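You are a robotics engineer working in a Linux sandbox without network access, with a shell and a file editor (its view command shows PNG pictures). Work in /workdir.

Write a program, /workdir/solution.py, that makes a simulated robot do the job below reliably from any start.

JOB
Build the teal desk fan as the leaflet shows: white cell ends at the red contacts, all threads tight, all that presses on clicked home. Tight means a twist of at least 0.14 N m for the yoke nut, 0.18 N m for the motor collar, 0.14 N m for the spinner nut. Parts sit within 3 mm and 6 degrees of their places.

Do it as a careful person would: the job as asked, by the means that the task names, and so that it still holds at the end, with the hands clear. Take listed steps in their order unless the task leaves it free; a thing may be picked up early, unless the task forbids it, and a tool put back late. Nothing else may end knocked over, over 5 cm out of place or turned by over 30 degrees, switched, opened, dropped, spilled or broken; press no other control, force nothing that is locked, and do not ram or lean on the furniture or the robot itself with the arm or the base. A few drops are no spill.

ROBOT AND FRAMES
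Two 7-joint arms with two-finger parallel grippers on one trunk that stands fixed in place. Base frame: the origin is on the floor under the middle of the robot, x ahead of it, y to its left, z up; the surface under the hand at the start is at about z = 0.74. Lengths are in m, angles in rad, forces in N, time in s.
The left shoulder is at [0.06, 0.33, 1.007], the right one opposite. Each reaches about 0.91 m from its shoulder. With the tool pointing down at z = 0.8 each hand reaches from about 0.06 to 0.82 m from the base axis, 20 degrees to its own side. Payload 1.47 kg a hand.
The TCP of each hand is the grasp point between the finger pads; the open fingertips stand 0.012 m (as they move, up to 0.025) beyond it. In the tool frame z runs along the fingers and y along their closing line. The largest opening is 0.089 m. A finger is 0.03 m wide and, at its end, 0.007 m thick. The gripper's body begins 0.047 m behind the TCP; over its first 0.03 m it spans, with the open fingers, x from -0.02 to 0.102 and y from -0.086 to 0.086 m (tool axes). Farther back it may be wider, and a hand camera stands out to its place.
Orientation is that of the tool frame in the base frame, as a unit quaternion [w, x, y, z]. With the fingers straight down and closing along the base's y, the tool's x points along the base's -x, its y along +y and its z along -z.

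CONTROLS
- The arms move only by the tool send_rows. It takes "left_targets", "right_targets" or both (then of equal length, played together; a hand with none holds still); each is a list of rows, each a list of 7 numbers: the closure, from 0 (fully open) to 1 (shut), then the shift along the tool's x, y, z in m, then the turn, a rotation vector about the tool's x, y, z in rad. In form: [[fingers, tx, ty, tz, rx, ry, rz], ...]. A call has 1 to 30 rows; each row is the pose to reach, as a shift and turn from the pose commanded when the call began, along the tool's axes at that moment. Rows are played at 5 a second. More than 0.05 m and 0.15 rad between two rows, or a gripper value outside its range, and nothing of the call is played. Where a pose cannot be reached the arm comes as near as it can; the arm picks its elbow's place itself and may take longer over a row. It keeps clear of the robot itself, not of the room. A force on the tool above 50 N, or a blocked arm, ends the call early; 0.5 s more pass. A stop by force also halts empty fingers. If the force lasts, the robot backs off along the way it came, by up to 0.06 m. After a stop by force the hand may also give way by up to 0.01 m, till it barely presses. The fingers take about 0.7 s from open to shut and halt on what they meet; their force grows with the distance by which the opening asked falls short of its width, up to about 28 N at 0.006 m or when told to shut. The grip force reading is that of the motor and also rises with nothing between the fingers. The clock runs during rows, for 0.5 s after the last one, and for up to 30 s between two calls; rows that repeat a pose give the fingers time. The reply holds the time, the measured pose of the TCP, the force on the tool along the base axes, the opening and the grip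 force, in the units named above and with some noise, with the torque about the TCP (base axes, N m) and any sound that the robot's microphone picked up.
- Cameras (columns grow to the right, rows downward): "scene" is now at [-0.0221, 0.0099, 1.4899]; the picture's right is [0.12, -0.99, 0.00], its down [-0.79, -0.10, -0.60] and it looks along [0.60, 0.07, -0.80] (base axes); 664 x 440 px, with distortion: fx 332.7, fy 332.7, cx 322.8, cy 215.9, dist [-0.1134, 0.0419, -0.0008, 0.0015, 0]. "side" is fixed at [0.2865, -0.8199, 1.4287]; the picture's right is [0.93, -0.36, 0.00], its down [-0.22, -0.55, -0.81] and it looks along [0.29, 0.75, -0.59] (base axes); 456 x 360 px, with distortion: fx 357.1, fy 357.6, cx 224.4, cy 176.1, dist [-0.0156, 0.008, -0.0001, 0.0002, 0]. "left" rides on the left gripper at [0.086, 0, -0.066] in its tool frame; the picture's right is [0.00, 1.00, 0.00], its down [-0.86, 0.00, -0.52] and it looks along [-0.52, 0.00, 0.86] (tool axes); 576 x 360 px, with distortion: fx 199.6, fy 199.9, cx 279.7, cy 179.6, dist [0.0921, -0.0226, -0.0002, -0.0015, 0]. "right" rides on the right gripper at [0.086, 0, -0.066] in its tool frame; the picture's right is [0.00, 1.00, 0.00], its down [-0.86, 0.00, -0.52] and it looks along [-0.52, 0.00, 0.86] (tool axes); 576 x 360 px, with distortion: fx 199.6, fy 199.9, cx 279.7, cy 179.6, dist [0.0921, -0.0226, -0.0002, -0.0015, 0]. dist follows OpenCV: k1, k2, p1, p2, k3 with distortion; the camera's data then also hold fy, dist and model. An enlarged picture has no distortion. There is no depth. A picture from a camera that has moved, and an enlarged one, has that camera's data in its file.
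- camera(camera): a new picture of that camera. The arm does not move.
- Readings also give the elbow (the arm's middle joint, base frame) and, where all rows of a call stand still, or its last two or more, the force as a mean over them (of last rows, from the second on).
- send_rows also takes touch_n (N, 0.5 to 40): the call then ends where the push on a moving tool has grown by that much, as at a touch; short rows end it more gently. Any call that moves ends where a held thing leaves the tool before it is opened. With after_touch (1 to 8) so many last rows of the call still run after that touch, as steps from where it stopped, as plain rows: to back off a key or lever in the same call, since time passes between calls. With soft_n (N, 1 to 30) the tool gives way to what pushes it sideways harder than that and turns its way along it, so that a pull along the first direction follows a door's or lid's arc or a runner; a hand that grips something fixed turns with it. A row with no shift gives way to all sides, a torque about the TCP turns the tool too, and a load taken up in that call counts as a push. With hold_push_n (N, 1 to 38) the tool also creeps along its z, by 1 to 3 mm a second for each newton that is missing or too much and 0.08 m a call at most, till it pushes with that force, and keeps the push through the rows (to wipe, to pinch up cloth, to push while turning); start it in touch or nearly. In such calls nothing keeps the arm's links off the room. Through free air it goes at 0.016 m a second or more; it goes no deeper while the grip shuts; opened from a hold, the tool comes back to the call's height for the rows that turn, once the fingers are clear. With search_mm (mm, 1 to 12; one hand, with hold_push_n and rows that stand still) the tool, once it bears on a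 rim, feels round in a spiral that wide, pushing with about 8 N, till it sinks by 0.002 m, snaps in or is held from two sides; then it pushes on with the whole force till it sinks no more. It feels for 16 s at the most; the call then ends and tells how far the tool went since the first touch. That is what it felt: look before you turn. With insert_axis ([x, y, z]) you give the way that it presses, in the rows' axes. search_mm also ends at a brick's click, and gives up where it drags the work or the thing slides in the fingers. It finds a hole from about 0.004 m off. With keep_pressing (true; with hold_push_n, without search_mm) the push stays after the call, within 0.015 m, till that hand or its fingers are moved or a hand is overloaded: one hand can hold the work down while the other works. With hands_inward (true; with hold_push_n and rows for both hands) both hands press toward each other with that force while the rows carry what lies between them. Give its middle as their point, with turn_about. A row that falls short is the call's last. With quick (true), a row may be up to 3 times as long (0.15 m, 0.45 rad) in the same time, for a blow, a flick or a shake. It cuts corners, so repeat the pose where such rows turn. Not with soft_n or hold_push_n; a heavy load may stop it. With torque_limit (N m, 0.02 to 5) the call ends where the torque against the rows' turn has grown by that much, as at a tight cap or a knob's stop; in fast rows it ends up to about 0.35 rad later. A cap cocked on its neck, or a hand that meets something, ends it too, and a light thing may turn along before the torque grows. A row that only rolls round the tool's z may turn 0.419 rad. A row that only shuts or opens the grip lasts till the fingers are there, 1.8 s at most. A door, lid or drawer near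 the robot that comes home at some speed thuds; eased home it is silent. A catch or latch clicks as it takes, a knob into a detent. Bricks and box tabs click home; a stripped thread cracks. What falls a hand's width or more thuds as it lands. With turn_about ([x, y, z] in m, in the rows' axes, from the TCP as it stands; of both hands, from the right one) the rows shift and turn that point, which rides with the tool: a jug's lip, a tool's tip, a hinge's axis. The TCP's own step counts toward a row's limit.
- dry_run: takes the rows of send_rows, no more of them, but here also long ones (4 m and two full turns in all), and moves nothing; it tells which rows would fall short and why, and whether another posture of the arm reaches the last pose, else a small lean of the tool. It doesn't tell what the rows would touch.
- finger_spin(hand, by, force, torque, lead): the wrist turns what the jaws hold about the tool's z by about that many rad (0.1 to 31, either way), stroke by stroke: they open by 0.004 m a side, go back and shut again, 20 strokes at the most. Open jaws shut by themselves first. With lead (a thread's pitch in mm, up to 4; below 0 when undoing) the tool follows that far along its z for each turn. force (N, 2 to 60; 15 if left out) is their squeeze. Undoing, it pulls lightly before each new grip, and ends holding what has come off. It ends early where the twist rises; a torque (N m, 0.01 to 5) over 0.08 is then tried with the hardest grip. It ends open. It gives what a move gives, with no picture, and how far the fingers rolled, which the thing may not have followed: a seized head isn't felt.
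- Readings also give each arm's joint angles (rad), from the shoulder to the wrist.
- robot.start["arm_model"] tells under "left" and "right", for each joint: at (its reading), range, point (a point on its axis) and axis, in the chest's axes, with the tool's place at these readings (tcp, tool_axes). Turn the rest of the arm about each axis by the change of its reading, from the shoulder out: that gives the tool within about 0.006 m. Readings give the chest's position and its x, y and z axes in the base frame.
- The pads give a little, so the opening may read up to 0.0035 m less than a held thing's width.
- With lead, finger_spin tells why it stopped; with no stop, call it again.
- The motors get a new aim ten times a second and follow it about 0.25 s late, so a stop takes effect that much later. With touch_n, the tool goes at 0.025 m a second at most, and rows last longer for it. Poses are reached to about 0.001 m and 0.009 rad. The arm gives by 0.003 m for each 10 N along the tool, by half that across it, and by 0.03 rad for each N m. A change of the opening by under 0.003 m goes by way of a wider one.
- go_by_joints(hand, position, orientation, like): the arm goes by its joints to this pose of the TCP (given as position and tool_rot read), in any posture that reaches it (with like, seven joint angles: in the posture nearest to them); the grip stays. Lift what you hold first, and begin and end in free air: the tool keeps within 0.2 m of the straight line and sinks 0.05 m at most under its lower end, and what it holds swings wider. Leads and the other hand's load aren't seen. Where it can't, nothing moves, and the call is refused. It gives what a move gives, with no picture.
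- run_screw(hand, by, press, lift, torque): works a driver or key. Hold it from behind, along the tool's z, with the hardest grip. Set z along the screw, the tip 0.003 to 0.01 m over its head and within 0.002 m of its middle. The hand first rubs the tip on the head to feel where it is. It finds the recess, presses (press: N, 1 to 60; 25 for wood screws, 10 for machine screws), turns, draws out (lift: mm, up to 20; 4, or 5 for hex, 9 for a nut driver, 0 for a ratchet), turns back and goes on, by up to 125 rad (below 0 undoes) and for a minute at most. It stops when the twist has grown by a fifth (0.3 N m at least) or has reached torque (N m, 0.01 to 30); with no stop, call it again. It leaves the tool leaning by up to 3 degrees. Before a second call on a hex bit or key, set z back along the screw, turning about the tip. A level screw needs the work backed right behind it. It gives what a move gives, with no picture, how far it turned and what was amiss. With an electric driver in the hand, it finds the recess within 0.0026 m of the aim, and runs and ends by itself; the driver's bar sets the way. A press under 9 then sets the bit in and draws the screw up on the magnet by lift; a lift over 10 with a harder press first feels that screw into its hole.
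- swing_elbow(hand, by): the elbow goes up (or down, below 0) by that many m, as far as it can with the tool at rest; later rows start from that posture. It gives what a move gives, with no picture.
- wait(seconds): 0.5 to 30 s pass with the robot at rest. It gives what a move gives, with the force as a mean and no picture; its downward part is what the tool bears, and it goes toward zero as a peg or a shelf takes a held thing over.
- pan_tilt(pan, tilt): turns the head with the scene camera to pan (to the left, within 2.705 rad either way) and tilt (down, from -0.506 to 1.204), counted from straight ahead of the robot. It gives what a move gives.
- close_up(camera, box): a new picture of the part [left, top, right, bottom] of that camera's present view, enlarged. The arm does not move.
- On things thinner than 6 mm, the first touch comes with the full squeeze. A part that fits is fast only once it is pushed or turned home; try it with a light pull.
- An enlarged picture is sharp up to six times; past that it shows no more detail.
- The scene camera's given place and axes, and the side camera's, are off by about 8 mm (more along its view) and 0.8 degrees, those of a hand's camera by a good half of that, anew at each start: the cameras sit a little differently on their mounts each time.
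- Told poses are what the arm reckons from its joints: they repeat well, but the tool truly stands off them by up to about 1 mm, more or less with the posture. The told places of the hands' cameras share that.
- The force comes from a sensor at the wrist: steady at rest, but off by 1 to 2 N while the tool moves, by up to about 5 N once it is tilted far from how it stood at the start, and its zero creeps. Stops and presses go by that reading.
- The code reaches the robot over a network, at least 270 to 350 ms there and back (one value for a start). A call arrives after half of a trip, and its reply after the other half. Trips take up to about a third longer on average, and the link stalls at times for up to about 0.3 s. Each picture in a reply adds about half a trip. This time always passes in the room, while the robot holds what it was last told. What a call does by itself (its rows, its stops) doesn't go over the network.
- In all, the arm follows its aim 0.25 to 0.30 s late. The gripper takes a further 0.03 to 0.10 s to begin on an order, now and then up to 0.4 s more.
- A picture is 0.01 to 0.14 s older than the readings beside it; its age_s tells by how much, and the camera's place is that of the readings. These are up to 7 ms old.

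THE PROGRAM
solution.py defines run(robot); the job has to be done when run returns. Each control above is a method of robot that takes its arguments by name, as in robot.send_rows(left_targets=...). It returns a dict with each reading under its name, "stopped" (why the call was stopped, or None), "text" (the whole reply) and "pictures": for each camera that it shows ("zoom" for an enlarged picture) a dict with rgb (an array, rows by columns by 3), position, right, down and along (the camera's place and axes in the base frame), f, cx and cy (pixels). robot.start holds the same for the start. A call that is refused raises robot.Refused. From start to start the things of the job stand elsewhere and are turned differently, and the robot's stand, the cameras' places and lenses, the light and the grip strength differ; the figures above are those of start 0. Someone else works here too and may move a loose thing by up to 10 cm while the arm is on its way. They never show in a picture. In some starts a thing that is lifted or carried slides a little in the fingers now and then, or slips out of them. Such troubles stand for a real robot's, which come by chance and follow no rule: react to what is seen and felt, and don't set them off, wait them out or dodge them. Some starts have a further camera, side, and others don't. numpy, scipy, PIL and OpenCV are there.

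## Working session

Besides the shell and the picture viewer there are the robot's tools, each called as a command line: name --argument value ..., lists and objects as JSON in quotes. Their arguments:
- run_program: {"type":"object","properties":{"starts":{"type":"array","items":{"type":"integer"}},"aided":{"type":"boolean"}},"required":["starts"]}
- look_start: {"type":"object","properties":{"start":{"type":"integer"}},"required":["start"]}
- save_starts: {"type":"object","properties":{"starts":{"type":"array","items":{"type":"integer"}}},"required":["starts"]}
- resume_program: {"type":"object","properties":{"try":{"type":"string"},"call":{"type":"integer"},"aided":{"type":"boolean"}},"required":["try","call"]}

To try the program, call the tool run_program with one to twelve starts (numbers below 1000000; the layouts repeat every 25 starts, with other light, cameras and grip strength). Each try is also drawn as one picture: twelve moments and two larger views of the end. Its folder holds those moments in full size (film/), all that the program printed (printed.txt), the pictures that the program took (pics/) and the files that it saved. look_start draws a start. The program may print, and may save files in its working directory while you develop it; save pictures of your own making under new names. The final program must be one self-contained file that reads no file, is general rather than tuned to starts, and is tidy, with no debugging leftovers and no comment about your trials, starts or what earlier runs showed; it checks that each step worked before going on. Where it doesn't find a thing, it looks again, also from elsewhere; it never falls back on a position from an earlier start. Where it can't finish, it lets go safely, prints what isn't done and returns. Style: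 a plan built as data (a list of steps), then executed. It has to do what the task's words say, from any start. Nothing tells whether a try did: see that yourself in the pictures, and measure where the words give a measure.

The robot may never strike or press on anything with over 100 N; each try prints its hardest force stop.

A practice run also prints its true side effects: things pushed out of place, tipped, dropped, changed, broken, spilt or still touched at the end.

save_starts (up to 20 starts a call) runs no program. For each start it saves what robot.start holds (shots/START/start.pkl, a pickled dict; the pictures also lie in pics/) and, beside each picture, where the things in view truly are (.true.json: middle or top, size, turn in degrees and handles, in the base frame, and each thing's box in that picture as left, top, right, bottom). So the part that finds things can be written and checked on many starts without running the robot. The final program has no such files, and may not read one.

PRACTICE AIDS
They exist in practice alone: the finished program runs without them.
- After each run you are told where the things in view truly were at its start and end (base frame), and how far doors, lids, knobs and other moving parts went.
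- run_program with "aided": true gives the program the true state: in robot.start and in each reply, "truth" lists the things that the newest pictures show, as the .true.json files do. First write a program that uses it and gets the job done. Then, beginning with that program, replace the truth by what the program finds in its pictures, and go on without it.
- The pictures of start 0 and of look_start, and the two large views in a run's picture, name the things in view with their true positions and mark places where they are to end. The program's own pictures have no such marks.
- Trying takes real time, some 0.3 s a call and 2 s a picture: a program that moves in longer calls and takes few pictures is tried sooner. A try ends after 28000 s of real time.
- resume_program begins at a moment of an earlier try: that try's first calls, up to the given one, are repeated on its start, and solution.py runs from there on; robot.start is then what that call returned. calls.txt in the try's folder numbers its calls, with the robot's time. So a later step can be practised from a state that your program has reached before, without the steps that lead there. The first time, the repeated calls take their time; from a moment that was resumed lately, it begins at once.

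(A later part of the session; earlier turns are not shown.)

```bash
cd /workdir/src; cat grips.py arm.py
```

```text
# --------------------------------------------------------------------------
# Ways to take hold of the parts
# --------------------------------------------------------------------------

@dataclass(frozen=True)
class Grip:
    """The fingers close on width round the place at, their tips as low as tip (mm, in the part's frame).

    turns are the sides (degrees) on which the hand's camera may be.
    """
    width: float
    tip: float
    turns: tuple = (0,)
    at: tuple = (0, 0)
    cost: float = 0.0

    def tool(self, turn, lean=0.0):
        """The tool's pose in the part's frame."""
        heel = 11.5 * np.clip(lean / 0.6, -1, 1)
        height = self.tip + (15.5 - abs(heel)) * abs(math.sin(lean))
        tips = tool_down(self.at[0] * MM, self.at[1] * MM, height * MM, math.radians(turn), lean)
        return tips @ pose((heel * MM, 0, -fingertip(self.width * MM)))


EVERY_SIDE = tuple(range(0, 360, 15))

FITTING_GRIPS = {
    BASE: [Grip(73.3, 12.5, (90, 270), (0, -4))],
    WEIGHT: [Grip(64, 10.5, (0,)), Grip(12, 12, (90,), cost=0.5)],
    CELL: [Grip(18.4, 3.5, (0, 180))],
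    BOARD: [Grip(49.7, 15, (90,)), Grip(21.2, 7, (0,), cost=1.0)],
    SHELL: [Grip(8, 33.5, EVERY_SIDE, (0, 14))],
    KNOB: [Grip(20, 3)],
    YOKE: [Grip(8, 68, (90, 270), (76, 0))],
    NUT: [Grip(30, 5)],
    DRUM: [Grip(38, 7, (90,)), Grip(38, 7, (60, 75, 105, 120), cost=0.5), Grip(38, 7, (0, 30, 150), cost=1.0)],
    CLIP: [Grip(31, 4, (0, 180), (6, 0))],
    MOTOR: [Grip(22, 17.5, (90,))],
    COLLAR: [Grip(46.3, 4)],
    IMPELLER: [Grip(26, 12.7, (0, 18, 36, 54))],
    SPINNER: [Grip(22.4, 2.5)],
    GRILLE: [Grip(42.2, 25)],
    CAP: [Grip(38, 6.5)],
}

FETCHING_GRIPS = {
    **FITTING_GRIPS,
    WEIGHT: [Grip(12, 3, (90,)), Grip(64, 3, (0,), cost=0.3)],
    CELL: [Grip(18.4, tip, (0, 180), (x, 0), abs(x) / 20 + tip / 5) for x in (0, -12, 12, -24, 24) for tip in (3.5, 6.5)],
    BOARD: [Grip(49.7, 12, (90,)), Grip(21.2, 3, (0,)), Grip(5.9, 20, EVERY_SIDE[::2], (22, 0), 2.0)],
    YOKE: [Grip(8, 55, (90, 270), (76, 0)), Grip(26, 55, (0, 180), (76, 0), cost=0.3)],
    DRUM: [Grip(38, 6, EVERY_SIDE[:12])],
    CLIP: [Grip(12.8, 2.5, (90,)), Grip(31, 2.5, (0,))],
    MOTOR: [Grip(22, 4, (90,)), Grip(28, 4, (0, 15, 30, 150, 165)), Grip(5.9, 38, EVERY_SIDE[:12:2], cost=2.0)],
    CAP: [Grip(38, 2.5)],
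}

LEANS = np.radians((-33, -24, -14, 0, 15, 26, 33, 38, 42, 46, 53))
SKEWS = (-45, -38, -30, -22, -15, -7, 0, 7, 15, 22, 30, 38, 45)
RIGHTING_LEANS = np.radians((-33, 57))
HELD_BY_A_ROUND = (BOARD, SHELL, DRUM, IMPELLER)
HANDLES = {YOKE: (1, 2), BOARD: (0, 1, 4, 5), MOTOR: (0, 2), COLLAR: (1,)}


@dataclass
class Grasp:
    """hold is the part's pose in the tool's frame. The fingers may meet it up to slack sooner than at width."""
    arm: Arm
    part: Part
    tool: np.ndarray
    hold: np.ndarray
    width: float
    cost: float
    slack: float = 0.0
    gap: float = OPEN
    near: bool = False

    @property
    def depth(self):
        """How far the hand must draw back for its fingertips to be clear of the part."""
        return fingertip(self.width) - apply(self.hold, self.part.shape.corners)[:, 2].min()

    def resembles(self, other):
        apart = norm(rotvec(inv(self.tool) @ other.tool)) + 30 * norm((self.tool - other.tool)[:3, 3]) if other.part is self.part else 1
        return other.arm is self.arm and apart < 0.7

    @property
    def lookout(self):
        return backed(self.tool, max(self.depth + 0.035, 0.9 * self.part.shape.radius + 0.01))


def named_grasps(arm, part, grips, leans=(0.0,), skews=(0,)):
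    """The grasps that grips stand for. With a skew (degrees) the closing fingers turn the part into line."""
    for grip, lean, skew in itertools.product(grips, leans, skews):
        if abs(skew) > 7 and not 8 < grip.width < 25:
            continue
        slack = 0.7 * MM * abs(skew) if part.shape.period else 0.0
        for turn in grip.turns:
            tool, hold = grip.tool(turn + skew, lean), inv(grip.tool(turn, lean))
            for T in likenesses(part.shape, part.pose):
                yield Grasp(arm, part, T @ tool, hold, grip.width * MM, grip.cost + max(2 * lean, -4 * lean) + abs(skew) / 10, slack)


def toppled_grasps(arm, part, leans, skews=(0,)):
    """Grasps whose closing line is the axis about which the part has fallen over, or askew to that (degrees)."""
    top, shape = part.pose[:3, 2], part.shape
    if shape.period:
        lines = [line * k for line in part.pose[:3, :2].T for k in BOTH if abs(line[2]) < 0.72]
    elif abs(top[2]) < 0.9:
        lines = [np.cross(top, UP) / norm(top[:2]) * k for k in BOTH]
    else:
        lines = [T[:3, 0] for T in likenesses(shape, part.pose)]
    handles = [shape.solids[k] for k in HANDLES.get(shape, (0,))]
    for solid, line, lean, skew in itertools.product(handles, lines, leans, skews):
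        slant = pose(rotvec=(0 if skew else math.asin(line[2]), 0, 0))
        frame = flat(yaw=math.atan2(-line[0], line[1]) + math.radians(skew)) @ slant
        whole = apply(inv(frame) @ part.pose, shape.corners)
        corners = whole if skew else apply(inv(frame) @ part.pose, solid.corners)
        (x, y, z), (_, span, height) = (corners.min(0) + corners.max(0)) / 2, np.ptp(corners, axis=0)
        width = min(span, *np.ptp(solid.corners, axis=0)) if skew else span
        floor, shallow = whole[:, 2].min(), [(7 - height / 2 / MM, 2.5)] * (part.fallen and bool(shape.period))
        for depth, cost in [(12, 0.0), (3, 1.0)] + shallow:
            grip = Grip(width / MM, max(2.5, (z - floor) / MM - depth))
            tool = frame @ flat(x, y, floor) @ grip.tool(0, lean)
            cost += abs(lean) + abs(line[2]) + 2 * bool(skew) + 2 * (width < 7 * MM)
            if not skew or solid is handles[0]:
                yield Grasp(arm, part, tool, inv(tool) @ part.pose, width, cost, span - width)


def righting_grasps(arm, part):
    """Grasps with which a toppled part can be turned back by a quarter turn."""
    for grasp in toppled_grasps(arm, part, RIGHTING_LEANS):
        if grasp.tool[:3, 2] @ part.pose[:3, 2] < 0 or part.pose[2, 2] < -0.8:
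            yield grasp


def fetching_grasps(arm, part, awkward):
    """Grasps by which a part can be moved. The awkward ones are askew, or near an edge of the fingers."""
    grasps = []
    if not toppled(part.pose):
        skews = (0,) if not awkward else SKEWS if part.shape.period else (0, -7, 7)
        grasps += named_grasps(arm, part, FETCHING_GRIPS[part.shape], LEANS, skews)
    if toppled(part.pose) or awkward and part.fallen and part.shape in TOPPLED:
        grasps += toppled_grasps(arm, part, LEANS, (0, 90, -25, 25, -55, 55) if awkward else (0,))
    shifts = [pose((11 * MM * k, 0, 0)) for k in BOTH if awkward]
    return grasps + [replace(grasp, tool=grasp.tool @ shift, hold=inv(shift) @ grasp.hold, cost=grasp.cost + 1)
                     for grasp in grasps if abs(lean_of(grasp.tool)) < 0.01 for shift in shifts]


# --------------------------------------------------------------------------
# The arms: kinematics, the hand's bulk, moves and cameras
# --------------------------------------------------------------------------

OPEN = 0.0889
DOWN = np.diag([1.0, -1.0, -1.0, 1.0])
UPPER_ARM, FOREARM, WRIST = (0.0525, 0.293), (-0.0775, 0.3425), (-0.076, 0.2469)
STRETCH = 0.6465
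ROLL_LIMIT = 2.9


class Trouble(Exception):
    """Something did not go as planned; the step is looked at afresh."""


def fingertip(gap):
    """How far the fingertips stand beyond the TCP."""
    return math.sqrt(0.055 ** 2 - (0.035465 - (OPEN - gap) / 2) ** 2) - 0.030039


def tool_down(x, y, z, yaw=0.0, lean=0.0):
    """A tool pose with the camera on the side of yaw, and the fingers leaning that way."""
    return flat(x, y, z, yaw) @ pose(rotvec=(0, -lean, 0)) @ DOWN


def heading_of(T):
    """The side on which a tool's camera is."""
    return math.atan2(T[0, 1], -T[1, 1])


def lean_of(T):
    return math.atan2(T[2, 0], -T[2, 2])


def backed(T, distance):
    return T @ pose((0, 0, -distance))


@functools.lru_cache(maxsize=None)
def hand_boxes(gap):
    """Lowest and highest corners of boxes that hold the half of the hand on the tool's +y side."""
    pad, tip = gap / 2 / MM, fingertip(gap) / MM
    fingers = [(-15.5, pad, tip - deep, 15.5, pad + thick, tip - shallow)
               for shallow, deep, thick in ((0, 6, 8), (6, 14, 11), (14, 26, 16), (26, 40, 23), (40, 75, 36))]
    body = [(-20, 0, -80, 20, pad + 41, -47), (-40, 0, -160, 40, 60, -77), (-62, 0, -125, 0, 24, -74),
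            (60, 0, -95, 106, 26, -47), (0, 0, -160, 112, 28, -80), (-48, 0, -260, 48, 48, -150)]
    return np.array(fingers + body).reshape(-1, 2, 3) * MM


def hand_corners(T, gap):
    corners = np.array([box[pick, [0, 1, 2]] for box in hand_boxes(round(gap, 3))
                        for pick in itertools.product((0, 1), repeat=3)])
    return apply(T, np.vstack([corners, corners * [1, -1, 1]]))


def box_distance(boxes, points):
    """For each point its distance from the nearest box; below 0 inside."""
    x, y, z = (np.maximum(boxes[:, 0, k, None] - points[:, k], points[:, k] - boxes[:, 1, k, None]) for k in range(3))
    outside = np.sqrt(sum(np.maximum(beyond, 0) ** 2 for beyond in (x, y, z)))
    return (outside + np.minimum(np.maximum(np.maximum(x, y), z), 0)).min(0)


@functools.lru_cache(maxsize=None)
def fingers_shape(gap):
    """The fingers as the hand's camera sees them."""
    return Shape(360, *(Solid(oblong(32, (high[1] - low[1]) / MM, 0, k * (high[1] + low[1]) / 2 / MM),
                              low[2] / MM, high[2] / MM) for low, high in hand_boxes(gap)[:5] for k in BOTH))


class Camera:
    """One of the robot's cameras, with what has been learnt about how it sits."""

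    def __init__(self, robot, name):
        self.robot, self.name = robot, name
        self.lens = robot.start["pictures"][name]
        self.cast = colour_cast(self.lens["rgb"])
        self.place = Picture(self.lens).told
        self.correction = np.eye(4)
        self.size = np.array(self.lens["rgb"].shape[1::-1])

    def box(self, points):
        """The part of the present view that holds the points."""
        local = apply(inv(self.place @ self.correction), points)
        xy = np.clip(local[:, :2] / np.maximum(local[:, 2:], 0.01), -1.5, 1.5)
        square = np.sum(xy ** 2, 1, keepdims=True)
        k1, k2 = self.lens.get("dist", (0, 0))[:2]
        pixels = self.lens["f"] * xy * (1 + k1 * square + k2 * square ** 2) + [self.lens["cx"], self.lens["cy"]]
        half = np.clip(np.ptp(np.clip(pixels, 0, self.size), axis=0) / 2, self.size / 12, self.size / 2)
        middle = np.clip((np.clip(pixels, 0, self.size).min(0) + np.clip(pixels, 0, self.size).max(0)) / 2,
                         half, self.size - half)
        return [int(x) for x in (*(middle - half), *(middle + half))]

    def enlarge(self, points=None):
        box = [0, 0, *map(int, self.size)] if points is None else self.box(points)
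        return self.robot.close_up(camera=self.name, box=box)["pictures"]["zoom"]

    def photo(self, points=None):
        picture = Picture(self.enlarge(points), self.correction, self.cast)
        self.place = picture.told
        return picture


class Arm:
    """An arm that is kept with its elbow up, and what its hand holds."""

    def __init__(self, robot, side):
        self.robot, self.side = robot, side
        self.sign = 1 if side == "left" else -1
        self.shoulder = np.array([0.06, 0.33 * self.sign, 1.007])
        self.rest = tool_down(0.27, 0.33 * self.sign, 1.22)
        self.camera = Camera(robot, side)
        self.mount, self.sounds = np.eye(4), []
        place = self.camera.place
        self.note(robot.start)
        self.mount = inv(self.pose) @ place
        self.aim, self.closure = self.pose, 0.0
        self.calibrated = False
        self.held, self.hold, self.width = None, None, 0.0
        self.free_force, self.free_torque = self.force, self.torque

    def tare(self):
        """Notes what the wrist reads in free air, and starts to listen afresh."""
        self.free_force, self.free_torque, self.sounds = self.force, self.torque, []

    @property
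    def push(self):
        """How hard the tool presses down."""
        return self.force[2] - self.free_force[2]

    @property
    def twist(self):
        """How hard the tool twists clockwise, seen from above."""
        return self.torque[2] - self.free_torque[2]

    @property
    def clicked(self):
        return self.sounds[-1:] == ["snap"]

    @property
    def eased(self):
        """The aim that takes the push off the tool."""
        return raised(self.aim, (self.pose - self.aim)[2, 3])

    def solve(self, T):
        """The joint angles for a tool pose, or None if it is out of comfortable reach."""
        upper, fore = math.hypot(*UPPER_ARM), math.hypot(*FOREARM)
        z, tcp = T[:3, 2], T[:3, 3] - self.shoulder
        front = np.cross(z, np.cross(UP, tcp))
        forward = front = front / norm(front)
        for _ in range(12):
            wrist = tcp - WRIST[1] * z + WRIST[0] * forward
            span = min(norm(wrist), STRETCH)
            if not 0.16 < norm(wrist) < STRETCH + 0.03 or norm(wrist[:2]) < 0.07:
                return None
            azimuth, lean = math.atan2(wrist[1], wrist[0]), math.atan2(norm(wrist[:2]), wrist[2])
            q2 = lean - math.acos((upper ** 2 + span ** 2 - fore ** 2) / (2 * upper * span)) - math.atan2(*UPPER_ARM)
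            q24 = lean + math.acos((fore ** 2 + span ** 2 - upper ** 2) / (2 * fore * span)) - math.atan2(*FOREARM)
            along = np.array([math.cos(azimuth) * math.sin(q24), math.sin(azimuth) * math.sin(q24), math.cos(q24)])
            before, forward = forward, along - (along @ z) * z + 1e-3 * math.copysign(1, along @ front) * front
            forward = forward / math.copysign(norm(forward), forward @ front)
            if norm(forward - before) < 2e-3:
                break
        else:
            return None
        hinge, across = np.cross(forward, z), np.array([-math.sin(azimuth), math.cos(azimuth), 0])
        q5 = math.atan2(np.cross(across, hinge) @ along, across @ hinge)
        q6 = math.atan2(along @ forward, along @ z)
        q7 = math.atan2(-T[:3, 1] @ forward, T[:3, 0] @ forward)
        if span == STRETCH or abs(q7) > ROLL_LIMIT or q24 - q2 > 3.1 or q6 < -1.5 or abs(q2) > 1.9:
            return None
        return np.array([azimuth, q2, 0, q24 - q2, q5, q6, q7]) * [-self.sign, 1, 1, 1, -self.sign, 1, -self.sign]

    def links(self, joints):
        """The tool pose for joint angles, and the places of the elbow and the wrist."""
        rolls = [flat(yaw=-self.sign * angle) for angle in joints[::2]]
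        bends = [pose(rotvec=(0, angle, 0)) for angle in joints[1::2]]
        upper, fore, hand = (pose((ahead, 0, up)) for ahead, up in (UPPER_ARM, FOREARM, WRIST))
        elbow = pose(self.shoulder) @ rolls[0] @ bends[0] @ rolls[1] @ upper
        wrist = elbow @ bends[1] @ fore
        return wrist @ rolls[2] @ bends[2] @ hand @ rolls[3] @ flat(yaw=math.pi), elbow[:3, 3], wrist[:3, 3]

    def note(self, reply):
        w, *xyz = reply[self.side + "_tool_rot"]
        self.pose = pose(reply[self.side + "_position"], Rotation.from_quat([*xyz, w]).as_rotvec())
        self.camera.place = self.pose @ self.mount
        self.gap = reply[self.side + "_finger_gap"]
        self.force = np.array(reply[self.side + "_wrist_force"])
        self.torque = np.array(reply[self.side + "_wrist_torque"])
        self.joints = np.array(reply[self.side + "_joint angles"])
        for line in reply.get("text", "").splitlines():
            if line.startswith("heard"):
                self.sounds += re.findall("snap|pop|crack", line)
        return reply

    def follow(self, *legs, step=0.045, roll=0.4, **options):
        """Moves in straight lines. A leg is a tool pose, or an opening of the fingers."""
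        rows, last = [], np.zeros(6)
        for leg in legs:
            if np.isscalar(leg):
                self.closure = float(np.clip(1 - leg / OPEN, 0, 1))
                rows.append([self.closure, *last])
                continue
            goal = twist(inv(self.aim) @ leg)
            turn = roll if norm((goal - last)[:5]) < 1e-6 else min(roll, 0.14)
            count = math.ceil(max(norm((goal - last)[:3]) / step, norm((goal - last)[3:]) / turn, 1) - 1e-6)
            rows += [[self.closure, *(last + (goal - last) * (k + 1) / count)] for k in range(count)]
            last = goal
        rows = np.array(rows, float)
        reply = self.note(self.robot.send_rows(**{self.side + "_targets": rows.tolist()}, **options))
        reached = twist(inv(self.aim) @ self.pose)
        if reply["stopped"]:
            way = np.linspace(np.vstack([np.zeros(6), rows[:-1, 1:]]), rows[:, 1:], 50).reshape(-1, 6)
            last = way[np.argmin(np.linalg.norm((way - reached) * (1, 1, 1, 0.05, 0.05, 0.05), axis=1))]
        self.aim = self.aim @ nudge(last)
        return reply

    def swing(self, T):
        """Goes to a tool pose by the joints, or in rows along the same way where the robot declines that."""
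        x, y, z, w = Rotation.from_matrix(T[:3, :3]).as_quat()
        joints = self.solve(T)
        try:
            reply = self.note(self.robot.go_by_joints(
                hand=self.side, position=T[:3, 3].tolist(), orientation=[float(v) for v in (w, x, y, z)],
                like=joints.tolist()))
        except self.robot.Refused:
            trace("REFUSED", self.joints, joints)
            way = np.linspace(self.joints, joints, int(np.abs(joints - self.joints).max() / 0.3) + 2)
            for stop in [self.links(q)[0] for q in way[1:-1]] + [T]:
                reply = self.follow(stop)
                if reply["stopped"]:
                    break
            return reply
        self.aim = self.pose if reply["stopped"] else T
        return reply

    def photo(self, points=None):
        picture = self.camera.photo(points)
        self.pose = picture.told @ inv(self.mount)
        picture.screen(fingers_shape(round(self.gap + 2 * MM, 3)), self.pose)
        return picture
```

```bash
cd /workdir/src; cat picture.py; cat ../dev/hooks.py; cat ../dev/ck.py; cat ../dev/tcal.py
```

```text
# --------------------------------------------------------------------------
# Pictures, and fitting shapes to their edges
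# --------------------------------------------------------------------------

class Picture:
    """An enlarged picture (which has no distortion) with its camera."""

    def __init__(self, data, correction=np.eye(4), cast=0.0):
        self.rgb = np.asarray(data["rgb"], np.float32)
        self.smooth = cv2.GaussianBlur(self.rgb, (0, 0), 1.0)
        axes = np.array([data["right"], data["down"], data["along"]], float).T
        self.told = pose(data["position"], Rotation.from_matrix(axes).as_rotvec())
        self.camera = self.told @ correction
        self.cast = cast
        self.f, self.centre = float(data["f"]), np.array([data["cx"], data["cy"]], float)
        self.size = np.array(self.rgb.shape[1::-1])
        self.screens = []
        self.taken = np.zeros(self.rgb.shape[:2], np.uint8)
        self.clues, self.cluttered = {}, False

    def view(self, cluttered=False):
        """A copy in which more things can be noted. In a cluttered one, what is sought may lie on them."""
        view = copy.copy(self)
        view.screens, view.taken, view.clues, view.cluttered = list(self.screens), self.taken.copy(), {}, cluttered
        return view

    def pixels(self, points):
        """Pixels of points given in the camera's frame."""
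        return self.f * points[..., :2] / np.maximum(points[..., 2:], 1e-3) + self.centre

    def project(self, points):
        return self.pixels(apply(inv(self.camera), points))

    def shows(self, pixels, margin=0.0):
        return np.all((pixels >= margin) & (pixels <= self.size - 1 - margin), -1)

    def grain(self, point):
        """The size of a pixel at that point."""
        return float(apply(inv(self.camera), point)[2]) / self.f

    def screen(self, shape, T):
        """Notes a known thing, which hides what lies behind it and is nothing else."""
        self.screens.append((shape.solids, inv(T)))
        for solid in shape.solids:
            corners = apply(inv(self.camera) @ T, solid.corners)
            if corners[:, 2].min() > 5 * MM:
                cv2.fillConvexPoly(self.taken, cv2.convexHull(np.rint(self.pixels(corners)).astype(np.int32)), 1)

    def screened(self, points):
        hidden = np.zeros(len(points), bool)
        for solids, back in self.screens:
            doubt = ~hidden & (sample(self.taken, self.project(points)[None])[0] > 0 if len(points) else False)
            hidden[doubt] = hidden_by(solids, apply(back, points[doubt]), apply(back, self.camera[:3, 3]))
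        return hidden


def sample(image, pixels):
    places = pixels.astype(np.float32)
    return cv2.remap(image, places[..., 0], places[..., 1], cv2.INTER_LINEAR, borderMode=cv2.BORDER_REPLICATE)


def mosaic(tiles):
    """Joins enlarged pictures of one camera into one."""
    f = min(tile["f"] for tile in tiles)
    boxes = [(np.array([[0, 0], tile["rgb"].shape[1::-1]]) - [tile["cx"], tile["cy"]]) * f / tile["f"] for tile in tiles]
    low = np.min([box[0] for box in boxes], 0)
    size = tuple(int(x) for x in np.max([box[1] for box in boxes], 0) - low)
    total = np.zeros((size[1], size[0], 4), np.float32)
    for tile, box in zip(tiles, boxes):
        rows, columns = (np.minimum(np.arange(n), np.arange(n)[::-1]) for n in tile["rgb"].shape[:2])
        share = np.outer(np.minimum(rows, 20) + 0.01, np.minimum(columns, 20) + 0.01)[..., None]
        layer = np.concatenate([tile["rgb"] * share, share], 2).astype(np.float32)
        total += cv2.warpAffine(layer, np.c_[np.eye(2) * f / tile["f"], box[0] - low], size)
    return dict(tiles[0], rgb=total[..., :3] / np.maximum(total[..., 3:], 1e-9), f=f, cx=-low[0], cy=-low[1])


class EdgeView:
    """The edges of a shape that one picture should show, and where it does show them."""

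    STEP = 0.5
    NOISE = 2.0

    def __init__(self, shape, picture, to_camera):
        self.picture = picture
        self.grain = max(float(apply(to_camera, shape.middle)[2]), 0.03) / picture.f
        eye, evenly = inv(to_camera)[:3, 3], toppled(picture.camera @ to_camera)
        points, ways, out, trust = seen_edges(shape.solids, eye, max(4 * self.grain, 0.5 * MM), evenly)
        seen = picture.shows(picture.pixels(apply(to_camera, points)), 4)
        seen[seen] = ~picture.screened(apply(picture.camera @ to_camera, points[seen] + 0.3 * MM * out[seen]))
        self.points, self.ways, self.trust = points[seen], ways[seen], trust[seen]
        self.share = float(self.trust.sum() / max(trust.sum(), 1e-6))

    def steepness(self, to_camera, count):
        """How fast the colour changes across each edge, at count steps to either side."""
        self.at = self.picture.pixels(apply(to_camera, self.points))
        way = self.picture.pixels(apply(to_camera, self.points + 1e-4 * self.ways)) - self.at
        way /= np.linalg.norm(way, axis=1, keepdims=True) + 1e-12
        self.normals, self.found = way[:, ::-1] * [1, -1], self.at
        if not len(way):
            return np.zeros((0, 2 * count + 1))
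        across = self.at[:, None] + np.arange(-count - 1, count + 2)[:, None] * self.STEP * self.normals[:, None]
        profile = sum(sample(self.picture.smooth, across + k * way[:, None]) for k in (-3, -1.5, 0, 1.5, 3)) / 5
        return np.linalg.norm(profile[:, 2:] - profile[:, :-2], axis=2) / (2 * self.STEP)

    def match(self, to_camera, reach):
        """Looks across each edge, up to reach pixels, for the step in colour that belongs to it."""
        count = int(reach / self.STEP) + 1
        slope, offsets = self.steepness(to_camera, count + 1), np.arange(-count, count + 1) * self.STEP
        left, middle, right = slope[:, :-2], slope[:, 1:-1], slope[:, 2:]
        worth = np.where((middle >= left) & (middle > right) & (middle > self.NOISE), np.sqrt(middle), 0)
        best = np.argmax(worth * np.exp(-1.5 * (offsets / reach) ** 2), 1)
        a, b, c, worth = (x[np.arange(len(best)), best] for x in (left, middle, right, worth))
        offset = offsets[best] + self.STEP * np.clip(0.5 * (a - c) / np.minimum(a - 2 * b + c, -1e-6), -1, 1)
        self.found = self.at + offset[:, None] * self.normals
        self.weight = self.trust * ramp(worth ** 2, self.NOISE, 4 * self.NOISE)

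    def misses(self, to_camera):
        return np.sum((self.picture.pixels(apply(to_camera, self.points)) - self.found) * self.normals, 1)

    def support(self, to_camera):
        """How much of the edges the picture shows where they should be."""
        near = np.exp(-0.5 * (self.misses(to_camera) / max(1.0, 0.25 * MM / self.grain)) ** 2)
        return float(np.sum(np.minimum(2 * self.weight, self.trust) * near))


@dataclass
class Fit:
    values: np.ndarray
    doubt: np.ndarray
    agreement: float
    share: float
    views: list
    pose: np.ndarray = None
    score: float = 0.0


def adjust(shape, pictures, placing, spread, reach, start=0.0):
    """Finds the values for which placing(values), the shape's pose in each camera, fits the pictures."""
    free = np.flatnonzero(spread)
    values, stiffness = np.zeros(len(spread)) + start, 1 / np.array(spread, float)[free] ** 2
    for k, fraction in enumerate((1, 0.8, 0.6, 0.45, 0.3, 0.2, 0, 0)):
        places = placing(values)
        if k in (0, 4):
            views = [EdgeView(shape, picture, place) for picture, place in zip(pictures, places)]
        moved = [placing(values + 1e-6 * np.eye(len(spread))[j]) for j in free]
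        normal, pull = np.diag(stiffness), values[free] * stiffness
        for i, view in enumerate(views):
            span = max(2.0, max(fraction * reach, 0.35 * MM) / view.grain)
            view.match(places[i], span)
            miss = view.misses(places[i])
            slopes = np.array([view.misses(other[i]) - miss for other in moved]).T / 1e-6
            weight = 0.3 * view.weight / (miss ** 2 + (span / 3) ** 2)
            normal, pull = normal + slopes.T @ (slopes * weight[:, None]), pull + slopes.T @ (weight * miss)
        values[free] -= np.linalg.solve(normal, pull)
    doubt = np.zeros(len(spread))
    doubt[free] = np.sqrt(np.diag(np.linalg.inv(normal)))
    support = sum(view.support(place) for view, place in zip(views, placing(values)))
    agreement = support / max(sum(view.trust.sum() for view in views), 1e-6)
    return Fit(values, doubt, float(agreement), max(view.share for view in views), views)


def fit(shape, pictures, T, spread, reach, frame=None, start=0.0):
    """Fits a pose, which may shift and turn by about spread along the axes of frame."""
    frame = pose(apply(T, shape.middle)) if frame is None else frame
    rest, cameras = inv(frame) @ T, [inv(picture.camera) @ frame for picture in pictures]
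    result = adjust(shape, pictures, lambda x: [camera @ nudge(x) @ rest for camera in cameras], spread, reach, start)
    result.pose = frame @ nudge(result.values) @ rest
    return result


TRIALS = np.vstack([np.zeros(6), qmc.Halton(6, seed=0).random(4000) * 2 - 1])


def fit_widely(shape, picture, T, spread, frame=None):
    """Tries poses all over three times the spread, and fits the best of them."""
    frame = pose(apply(T, shape.middle)) if frame is None else frame
    rest, camera = inv(frame) @ T, inv(picture.camera) @ frame
    view = EdgeView(shape, picture, camera @ rest)
    sizes = np.array(spread) * (1, 1, 1, *[shape.radius] * 3)
    trials = 3 * TRIALS[:, np.argsort(np.argsort(-sizes))] * spread
    count = int(3 * norm(sizes) / view.grain / view.STEP) + 1
    steep = np.sqrt(np.minimum(view.steepness(camera @ rest, count), 12 * view.NOISE))
    steep = maximum_filter1d(steep, 1 + 2 * int(0.2 * MM / view.grain / view.STEP), axis=1)
    slopes = np.array([view.misses(camera @ nudge(1e-6 * step) @ rest) for step in np.eye(6)]) / 1e-6
    moves = trials @ slopes / view.STEP
    merits = steep[np.arange(len(steep)), np.clip(np.rint(moves).astype(int) + count, 0, 2 * count)] @ view.trust
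    best = fit(shape, [picture], T, spread, 1.5 * MM, frame)
    for _ in range(4):
        k = np.argmax(merits)
        other = fit(shape, [picture], T, spread, MM, frame, trials[k])
        best = other if other.agreement > best.agreement + 0.02 else best
        merits[np.linalg.norm((trials - trials[k]) * (1, 1, 1, *[shape.radius] * 3), axis=1) < 1.5 * MM] = 0
    return best


def on_level(shape, shift=20 * MM, turn=0.3, T=np.eye(4)):
    """The spread of a thing that rests on a level surface."""
    return (shift, shift, 0, 0, 0, turn if shape.period or abs(T[2, 2]) < 0.9 else 0)


# ---- development only ----
import os, pickle, time, json, traceback
np.set_printoptions(precision=2, suppress=True, linewidth=200)
DEV = dict(calls=0, clock=0.0, n=0, t0=time.time())
CONFIG = __CONFIG__
LOG = open('log.txt', 'w')


def trace(*a):
    pic = next((x for x in a if isinstance(x, Picture)), None)
    sight = next((x for x in a if isinstance(x, Fit)), None)
    shape = next((x for x in a if isinstance(x, Shape)), None)
    tag = ''
    if a[0] == 'VIEWS':
        DEV['n'] += 1
        tag = f"#{DEV['n']}"
        os.makedirs('fits', exist_ok=True)
        for k, p in enumerate(a[-1]):
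            cv2.imwrite(f"fits/{DEV['n']:03d}_views_{a[1]}_{k}.jpg", p.rgb[..., ::-1].astype(np.uint8))
        Saver(open(f"fits/{DEV['n']:03d}_views.pkl", 'wb')).dump(
            (DEV['builder'].world, a[1:5], [dict(rgb=p.rgb.astype(np.uint8), told=p.told, camera=p.camera, f=p.f, centre=p.centre, cast=p.cast,
                                                 fingers=inv(p.screens[0][1])) for p in a[-1]]))
        a = a[:-2]
    if a[0] == 'CHANGES':
        if any(x[-1] > 80 for x in a[2]) and any(p.pose is None for p in DEV['builder'].world.parts.values()):
            DEV['n'] += 1
            tag = f"#{DEV['n']}"
            os.makedirs('fits', exist_ok=True)
            im = pic.rgb[..., ::-1].astype(np.uint8).copy()
            im[a[-1] > 0.7, 2] = 255
            cv2.imwrite(f"fits/{DEV['n']:03d}_changes.jpg", im)
        a = a[:-1]
    if pic is not None and sight is not None and a[0] != 'seen':
        DEV['n'] += 1
        tag = f"#{DEV['n']}"
        os.makedirs('fits', exist_ok=True)
        im = cv2.resize(pic.rgb[..., ::-1].astype(np.uint8), None, fx=1.5, fy=1.5, interpolation=cv2.INTER_CUBIC)
        view = sight.views[0]
        to_camera = inv(pic.camera) @ sight.pose
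        if len(view.points):
            good = (np.abs(view.misses(to_camera)) < 1.5 * max(1, 0.25 * MM / view.grain)) & (view.weight > 0)
            for p, ok in zip(pic.pixels(apply(to_camera, view.points)), good):
                q = ((p + 0.5) * 1.5 - 0.5) * 16
                cv2.circle(im, (int(q[0]), int(q[1])), 12, (0, 255, 255) if ok else (255, 0, 255), -1, cv2.LINE_AA, 4)
        cv2.putText(im, f'{tag} {a[0]} {a[1]}', (4, 16), 0, 0.55, (0, 255, 255), 1)
        cv2.imwrite(f"fits/{DEV['n']:03d}_{a[0]}_{a[1]}.jpg", im, [1, 92])
        names = {v: k for k, v in globals().items() if isinstance(v, Shape)}
        pickle.dump(dict(rgb=pic.rgb.astype(np.uint8), told=pic.told, camera=pic.camera, f=pic.f, centre=pic.centre, cast=pic.cast,
                         pose=sight.pose, shape=names.get(shape), call=DEV['calls'],
                         screens=[(next((n for s, n in names.items() if s.solids is solids), None), inv(b)) for solids, b in pic.screens],
                         arms=[(x.pose, x.gap) for x in DEV['builder'].arms]),
                    open(f"fits/{DEV['n']:03d}.pkl", 'wb'))
    words = [f'{x:.2f}' if isinstance(x, float) else str(x) for x in a if not isinstance(x, (Picture, Fit, Shape))]
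    LOG.write(f"[{DEV['calls']} {DEV['clock']:.0f}s] {' '.join(words)} {tag}\n")
    LOG.flush()


class Counted:
    def __init__(self, robot):
        self.robot, self.Refused = robot, robot.Refused
        self.start = robot.start

    def __getattr__(self, name):
        def call(**kw):
            DEV['calls'] += 1
            if DEV['calls'] > 1400 or time.time() - DEV['t0'] > 3300:
                raise SystemError('too long')
            reply = getattr(self.robot, name)(**kw)
            DEV['clock'] = reply.get('clock', DEV['clock'])
            DEV['reply'] = reply
            with open('replies.txt', 'a') as f:
                f.write(f"[{DEV['calls']}] {name} {({k: v for k, v in kw.items() if 'targets' not in k})} {[(len(v), np.round(v[-1], 4).tolist()) for k, v in kw.items() if 'targets' in k]}\n{reply['text']}\n")
            if reply.get('truth'):
                DEV['truth'] = reply['truth']
            return reply
        return call


class Saver(pickle.Pickler):
    def persistent_id(self, x):
        if isinstance(x, Counted):
            return 'robot'
        if isinstance(x, Shape):
            return next(k for k, v in globals().items() if v is x)
        if isinstance(x, Step):
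            return str(PLAN.index(x))
        if isinstance(x, type) and globals().get(x.__name__) is x:
            return x.__name__
        return None


class Loader(pickle.Unpickler):
    def persistent_load(self, k):
        return DEV['robot'] if k == 'robot' else PLAN[int(k)] if k.isdigit() else globals()[k]


def checkpoint(builder, number):
    view = builder.eyes.survey_view
    if view is not None:
        view.rgb = view.smooth = view.taken = None
        view.clues, view.screens = {}, []
    Saver(open(f'ck_{number}.pkl', 'wb')).dump((builder.__dict__, number, DEV['calls']))
    trace('CHECKPOINT', number, 'call', DEV['calls'], 'real', round(time.time() - DEV['t0']))


_init, _carry_out, _clear = Builder.__init__, Builder.carry_out, Builder.clear_hands


def dev_init(builder, robot):
    _init(builder, robot)
    DEV['builder'], DEV['first'] = builder, 0
    if CONFIG.get('resume'):
        state, DEV['first'], DEV['calls'] = Loader(open(CONFIG['resume'], 'rb')).load()
        builder.__dict__.update(state)
        DEV['first'] = CONFIG.get('first', DEV['first'])


def dev_carry_out(builder, step):
    number = PLAN.index(step)
    if number < DEV['first']:
        return True
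    checkpoint(builder, number)
    if number >= CONFIG.get('until', 99):
        return False
    trace('=== STEP', number, step.title)
    return _carry_out(builder, step)


Builder.__init__, Builder.carry_out = dev_init, dev_carry_out
_run = run


def run(robot):
    DEV['robot'] = Counted(robot)
    if CONFIG.get('resume'):
        DEV['robot'].start = pickle.load(open('/workdir/shots/0/start.pkl', 'rb'))
    try:
        _run(DEV['robot'])
    except Exception:
        print(traceback.format_exc()[-1200:])
    checkpoint(DEV['builder'], 99)
    print('calls', DEV['calls'], 'real', round(time.time() - DEV['t0']), 'cpu', round(time.process_time()))
import sys,os,pickle
sys.path.insert(0,'/workdir/dev')
FILES=('geom','shape','parts','picture','detect','arm','world','eyes','grips','handler','builder')
os.makedirs('/tmp/ck',exist_ok=True); os.chdir('/tmp/ck')
for f in FILES: exec(compile(open(f'/workdir/src/{f}.py').read(),f'/workdir/src/{f}.py','exec'))
exec(open('/workdir/dev/hooks.py').read().replace('__CONFIG__','{}'))
from show import mont,lab
def trace(*a): print(*[round(x,3) if isinstance(x,float) else x for x in a if not isinstance(x,(Fit,Picture,Shape))])
def load(path):
    DEV['robot']=None
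    b=Builder.__new__(Builder)
    b.__dict__.update(Loader(open('/workdir/runs/'+path,'rb')).load()[0]); DEV['builder']=b
    return b
def loadfit(path):
    d=pickle.load(open('/workdir/runs/'+path,'rb'))
    t=d['told']
    p=Picture(dict(rgb=d['rgb'],position=t[:3,3],right=t[:3,0],down=t[:3,1],along=t[:3,2],f=d['f'],cx=d['centre'][0],cy=d['centre'][1]),inv(t)@d['camera'],d['cast'])
    for n,T in d['screens']:
        if n: p.screen(globals()[n],T)
        else: p.screen(fingers_shape(round(min(d['arms'],key=lambda a:norm(a[0][:3,3]-T[:3,3]))[1],3)),T)
    return p,d
def draw(im,pic,shape,T,col=(0,255,255),k=1,off=(0,0)):
    ev=EdgeView(shape,pic,inv(pic.camera)@T)
    for p in pic.project(apply(T,ev.points)):
        q=((p-off+0.5)*k-0.5)*16; cv2.circle(im,(int(q[0]),int(q[1])),10,col,-1,cv2.LINE_AA,4)
from lib import *
r=fake(3); w=World(); e=Eyes(r,w)
S=pickle.load(open('../runs/004_start3/S.pkl','rb'))
import lay
t=[x for x in lay.things(3) if x['name']=='desk fan base'][0]; print(t)
for side in ('left','right'):
    a=Arm(r,side); ss=[s for s in S if s[1]==side]
    print([round(math.degrees(yaw_of(s[4]))) for s in ss],[s[3].round(2) for s in ss])
    for pick in ((0,1,2,3),(4,5,6,7),(1,3,8,9)):
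        w.parts['base'].pose=flat(t['centre'][0]+0.01,t['centre'][1]-0.008,0.74,math.radians(t['yaw']))
        t0=time.time()
        e.calibrate(a,w.parts['base'],[Picture(ss[k][2],cast=a.camera.cast) for k in pick]); print(w.parts['base'].pose[:3,3]*1000,time.time()-t0)
```

```bash
cd /workdir/runs; grep -h "calibrate" 0{19,2}*/log.txt 2>/dev/null | awk '{print $4,$5}' | sort -k2 -n | head -30 | tr '\n' ';'; echo; cd 029_start78; head -50 log.txt | cut -c1-170; ls fits | head -30
```

```text
left 0.51;left 0.52;left 0.72;left 0.72;right 0.72;right 0.72;left 0.73;left 0.73;left 0.73;right 0.73;right 0.73;right 0.73;left 0.74;left 0.74;left 0.74;right 0.74;right 0.74;right 0.74;left 0.75;left 0.75;left 0.75;left 0.75;left 0.75;left 0.75;right 0.75;right 0.75;right 0.75;left 0.76;left 0.76;left 0.76;
[0 0s] CHECKPOINT 0 call 0 real 0 
[0 0s] === STEP 0 survey of the bench 
[10 9s] seen base 0.83 
[10 9s] seen shell 0.76 
[10 9s] seen drum 0.76 
[10 9s] seen grille 0.71 
[10 9s] seen yoke 0.90 
[10 9s] seen impeller 0.95 
[10 9s] seen cell1 0.88 
[10 9s] seen cell2 0.85 
[10 9s] seen rack 0.91 
[10 9s] seen weight1 0.99 
[10 9s] seen knob1 0.98 
[10 9s] seen weight2 0.97 
[10 9s] seen cap 0.94 
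[10 9s] seen knob2 0.93 
[10 9s] seen board 0.93 
[10 9s] seen spinner 0.93 
[10 9s] seen collar 0.93 
[10 9s] seen clip1 0.90 
[10 9s] seen clip2 0.88 
[10 9s] seen nut 0.88 
[10 9s] seen motor 0.86 
[10 9s] CHECKPOINT 1 call 10 real 106 
[10 9s] === STEP 1 base 
[11 9s] CHANGES 0.00 [] 
[19 52s] spot base 0.64 #1
[19 52s] spot base 0.59 #2
[19 52s] spot base 0.68 #3
[19 52s] spot base 0.61 #4
[19 52s] calibrate right 0.77 [ 1.05 -2.48  9.48 -6.89  6.69 -6.22] 
[20 52s] spot shell 0.59 #5
[20 52s] spot collar 0.92 #6
[20 52s] spot spinner 0.96 #7
[20 52s] spot nut 0.42 #8
[20 52s] spot knob1 0.96 #9
[20 52s] spot knob2 0.99 #10
[20 52s] site [0.39 0.01 0.74] ['shell', 'collar'] 
[29 75s] spot base 0.58 #11
[29 75s] spot base 0.57 #12
[29 75s] spot base 0.57 #13
[29 75s] spot base 0.56 #14
[29 75s] calibrate left 0.51 [ 0.12  3.39 10.64  4.05  0.26 -8.8 ] 
[30 75s] spot rack 0.73 #15
[30 75s] spot nut 0.95 #16
[30 75s] spot weight1 0.94 #17
[32 83s] spot shell 0.69 #18
[32 83s] spot impeller 0.65 #19
[34 88s] last look shell 0.54 0.86 [ 0.59 -0.9   0.    0.    0.    2.24] #20
[36 92s] shut shell 7.20 8.00 [-0.1 -0.1  0.3] None 
001.pkl
001_spot_base.jpg
002.pkl
002_spot_base.jpg
003.pkl
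003_spot_base.jpg
004.pkl
004_spot_base.jpg
005.pkl
005_spot_shell.jpg
006.pkl
006_spot_collar.jpg
007.pkl
007_spot_spinner.jpg
008.pkl
008_spot_nut.jpg
009.pkl
009_spot_knob1.jpg
010.pkl
010_spot_knob2.jpg
011.pkl
011_spot_base.jpg
012.pkl
012_spot_base.jpg
013.pkl
013_spot_base.jpg
014.pkl
014_spot_base.jpg
015.pkl
015_spot_rack.jpg
```

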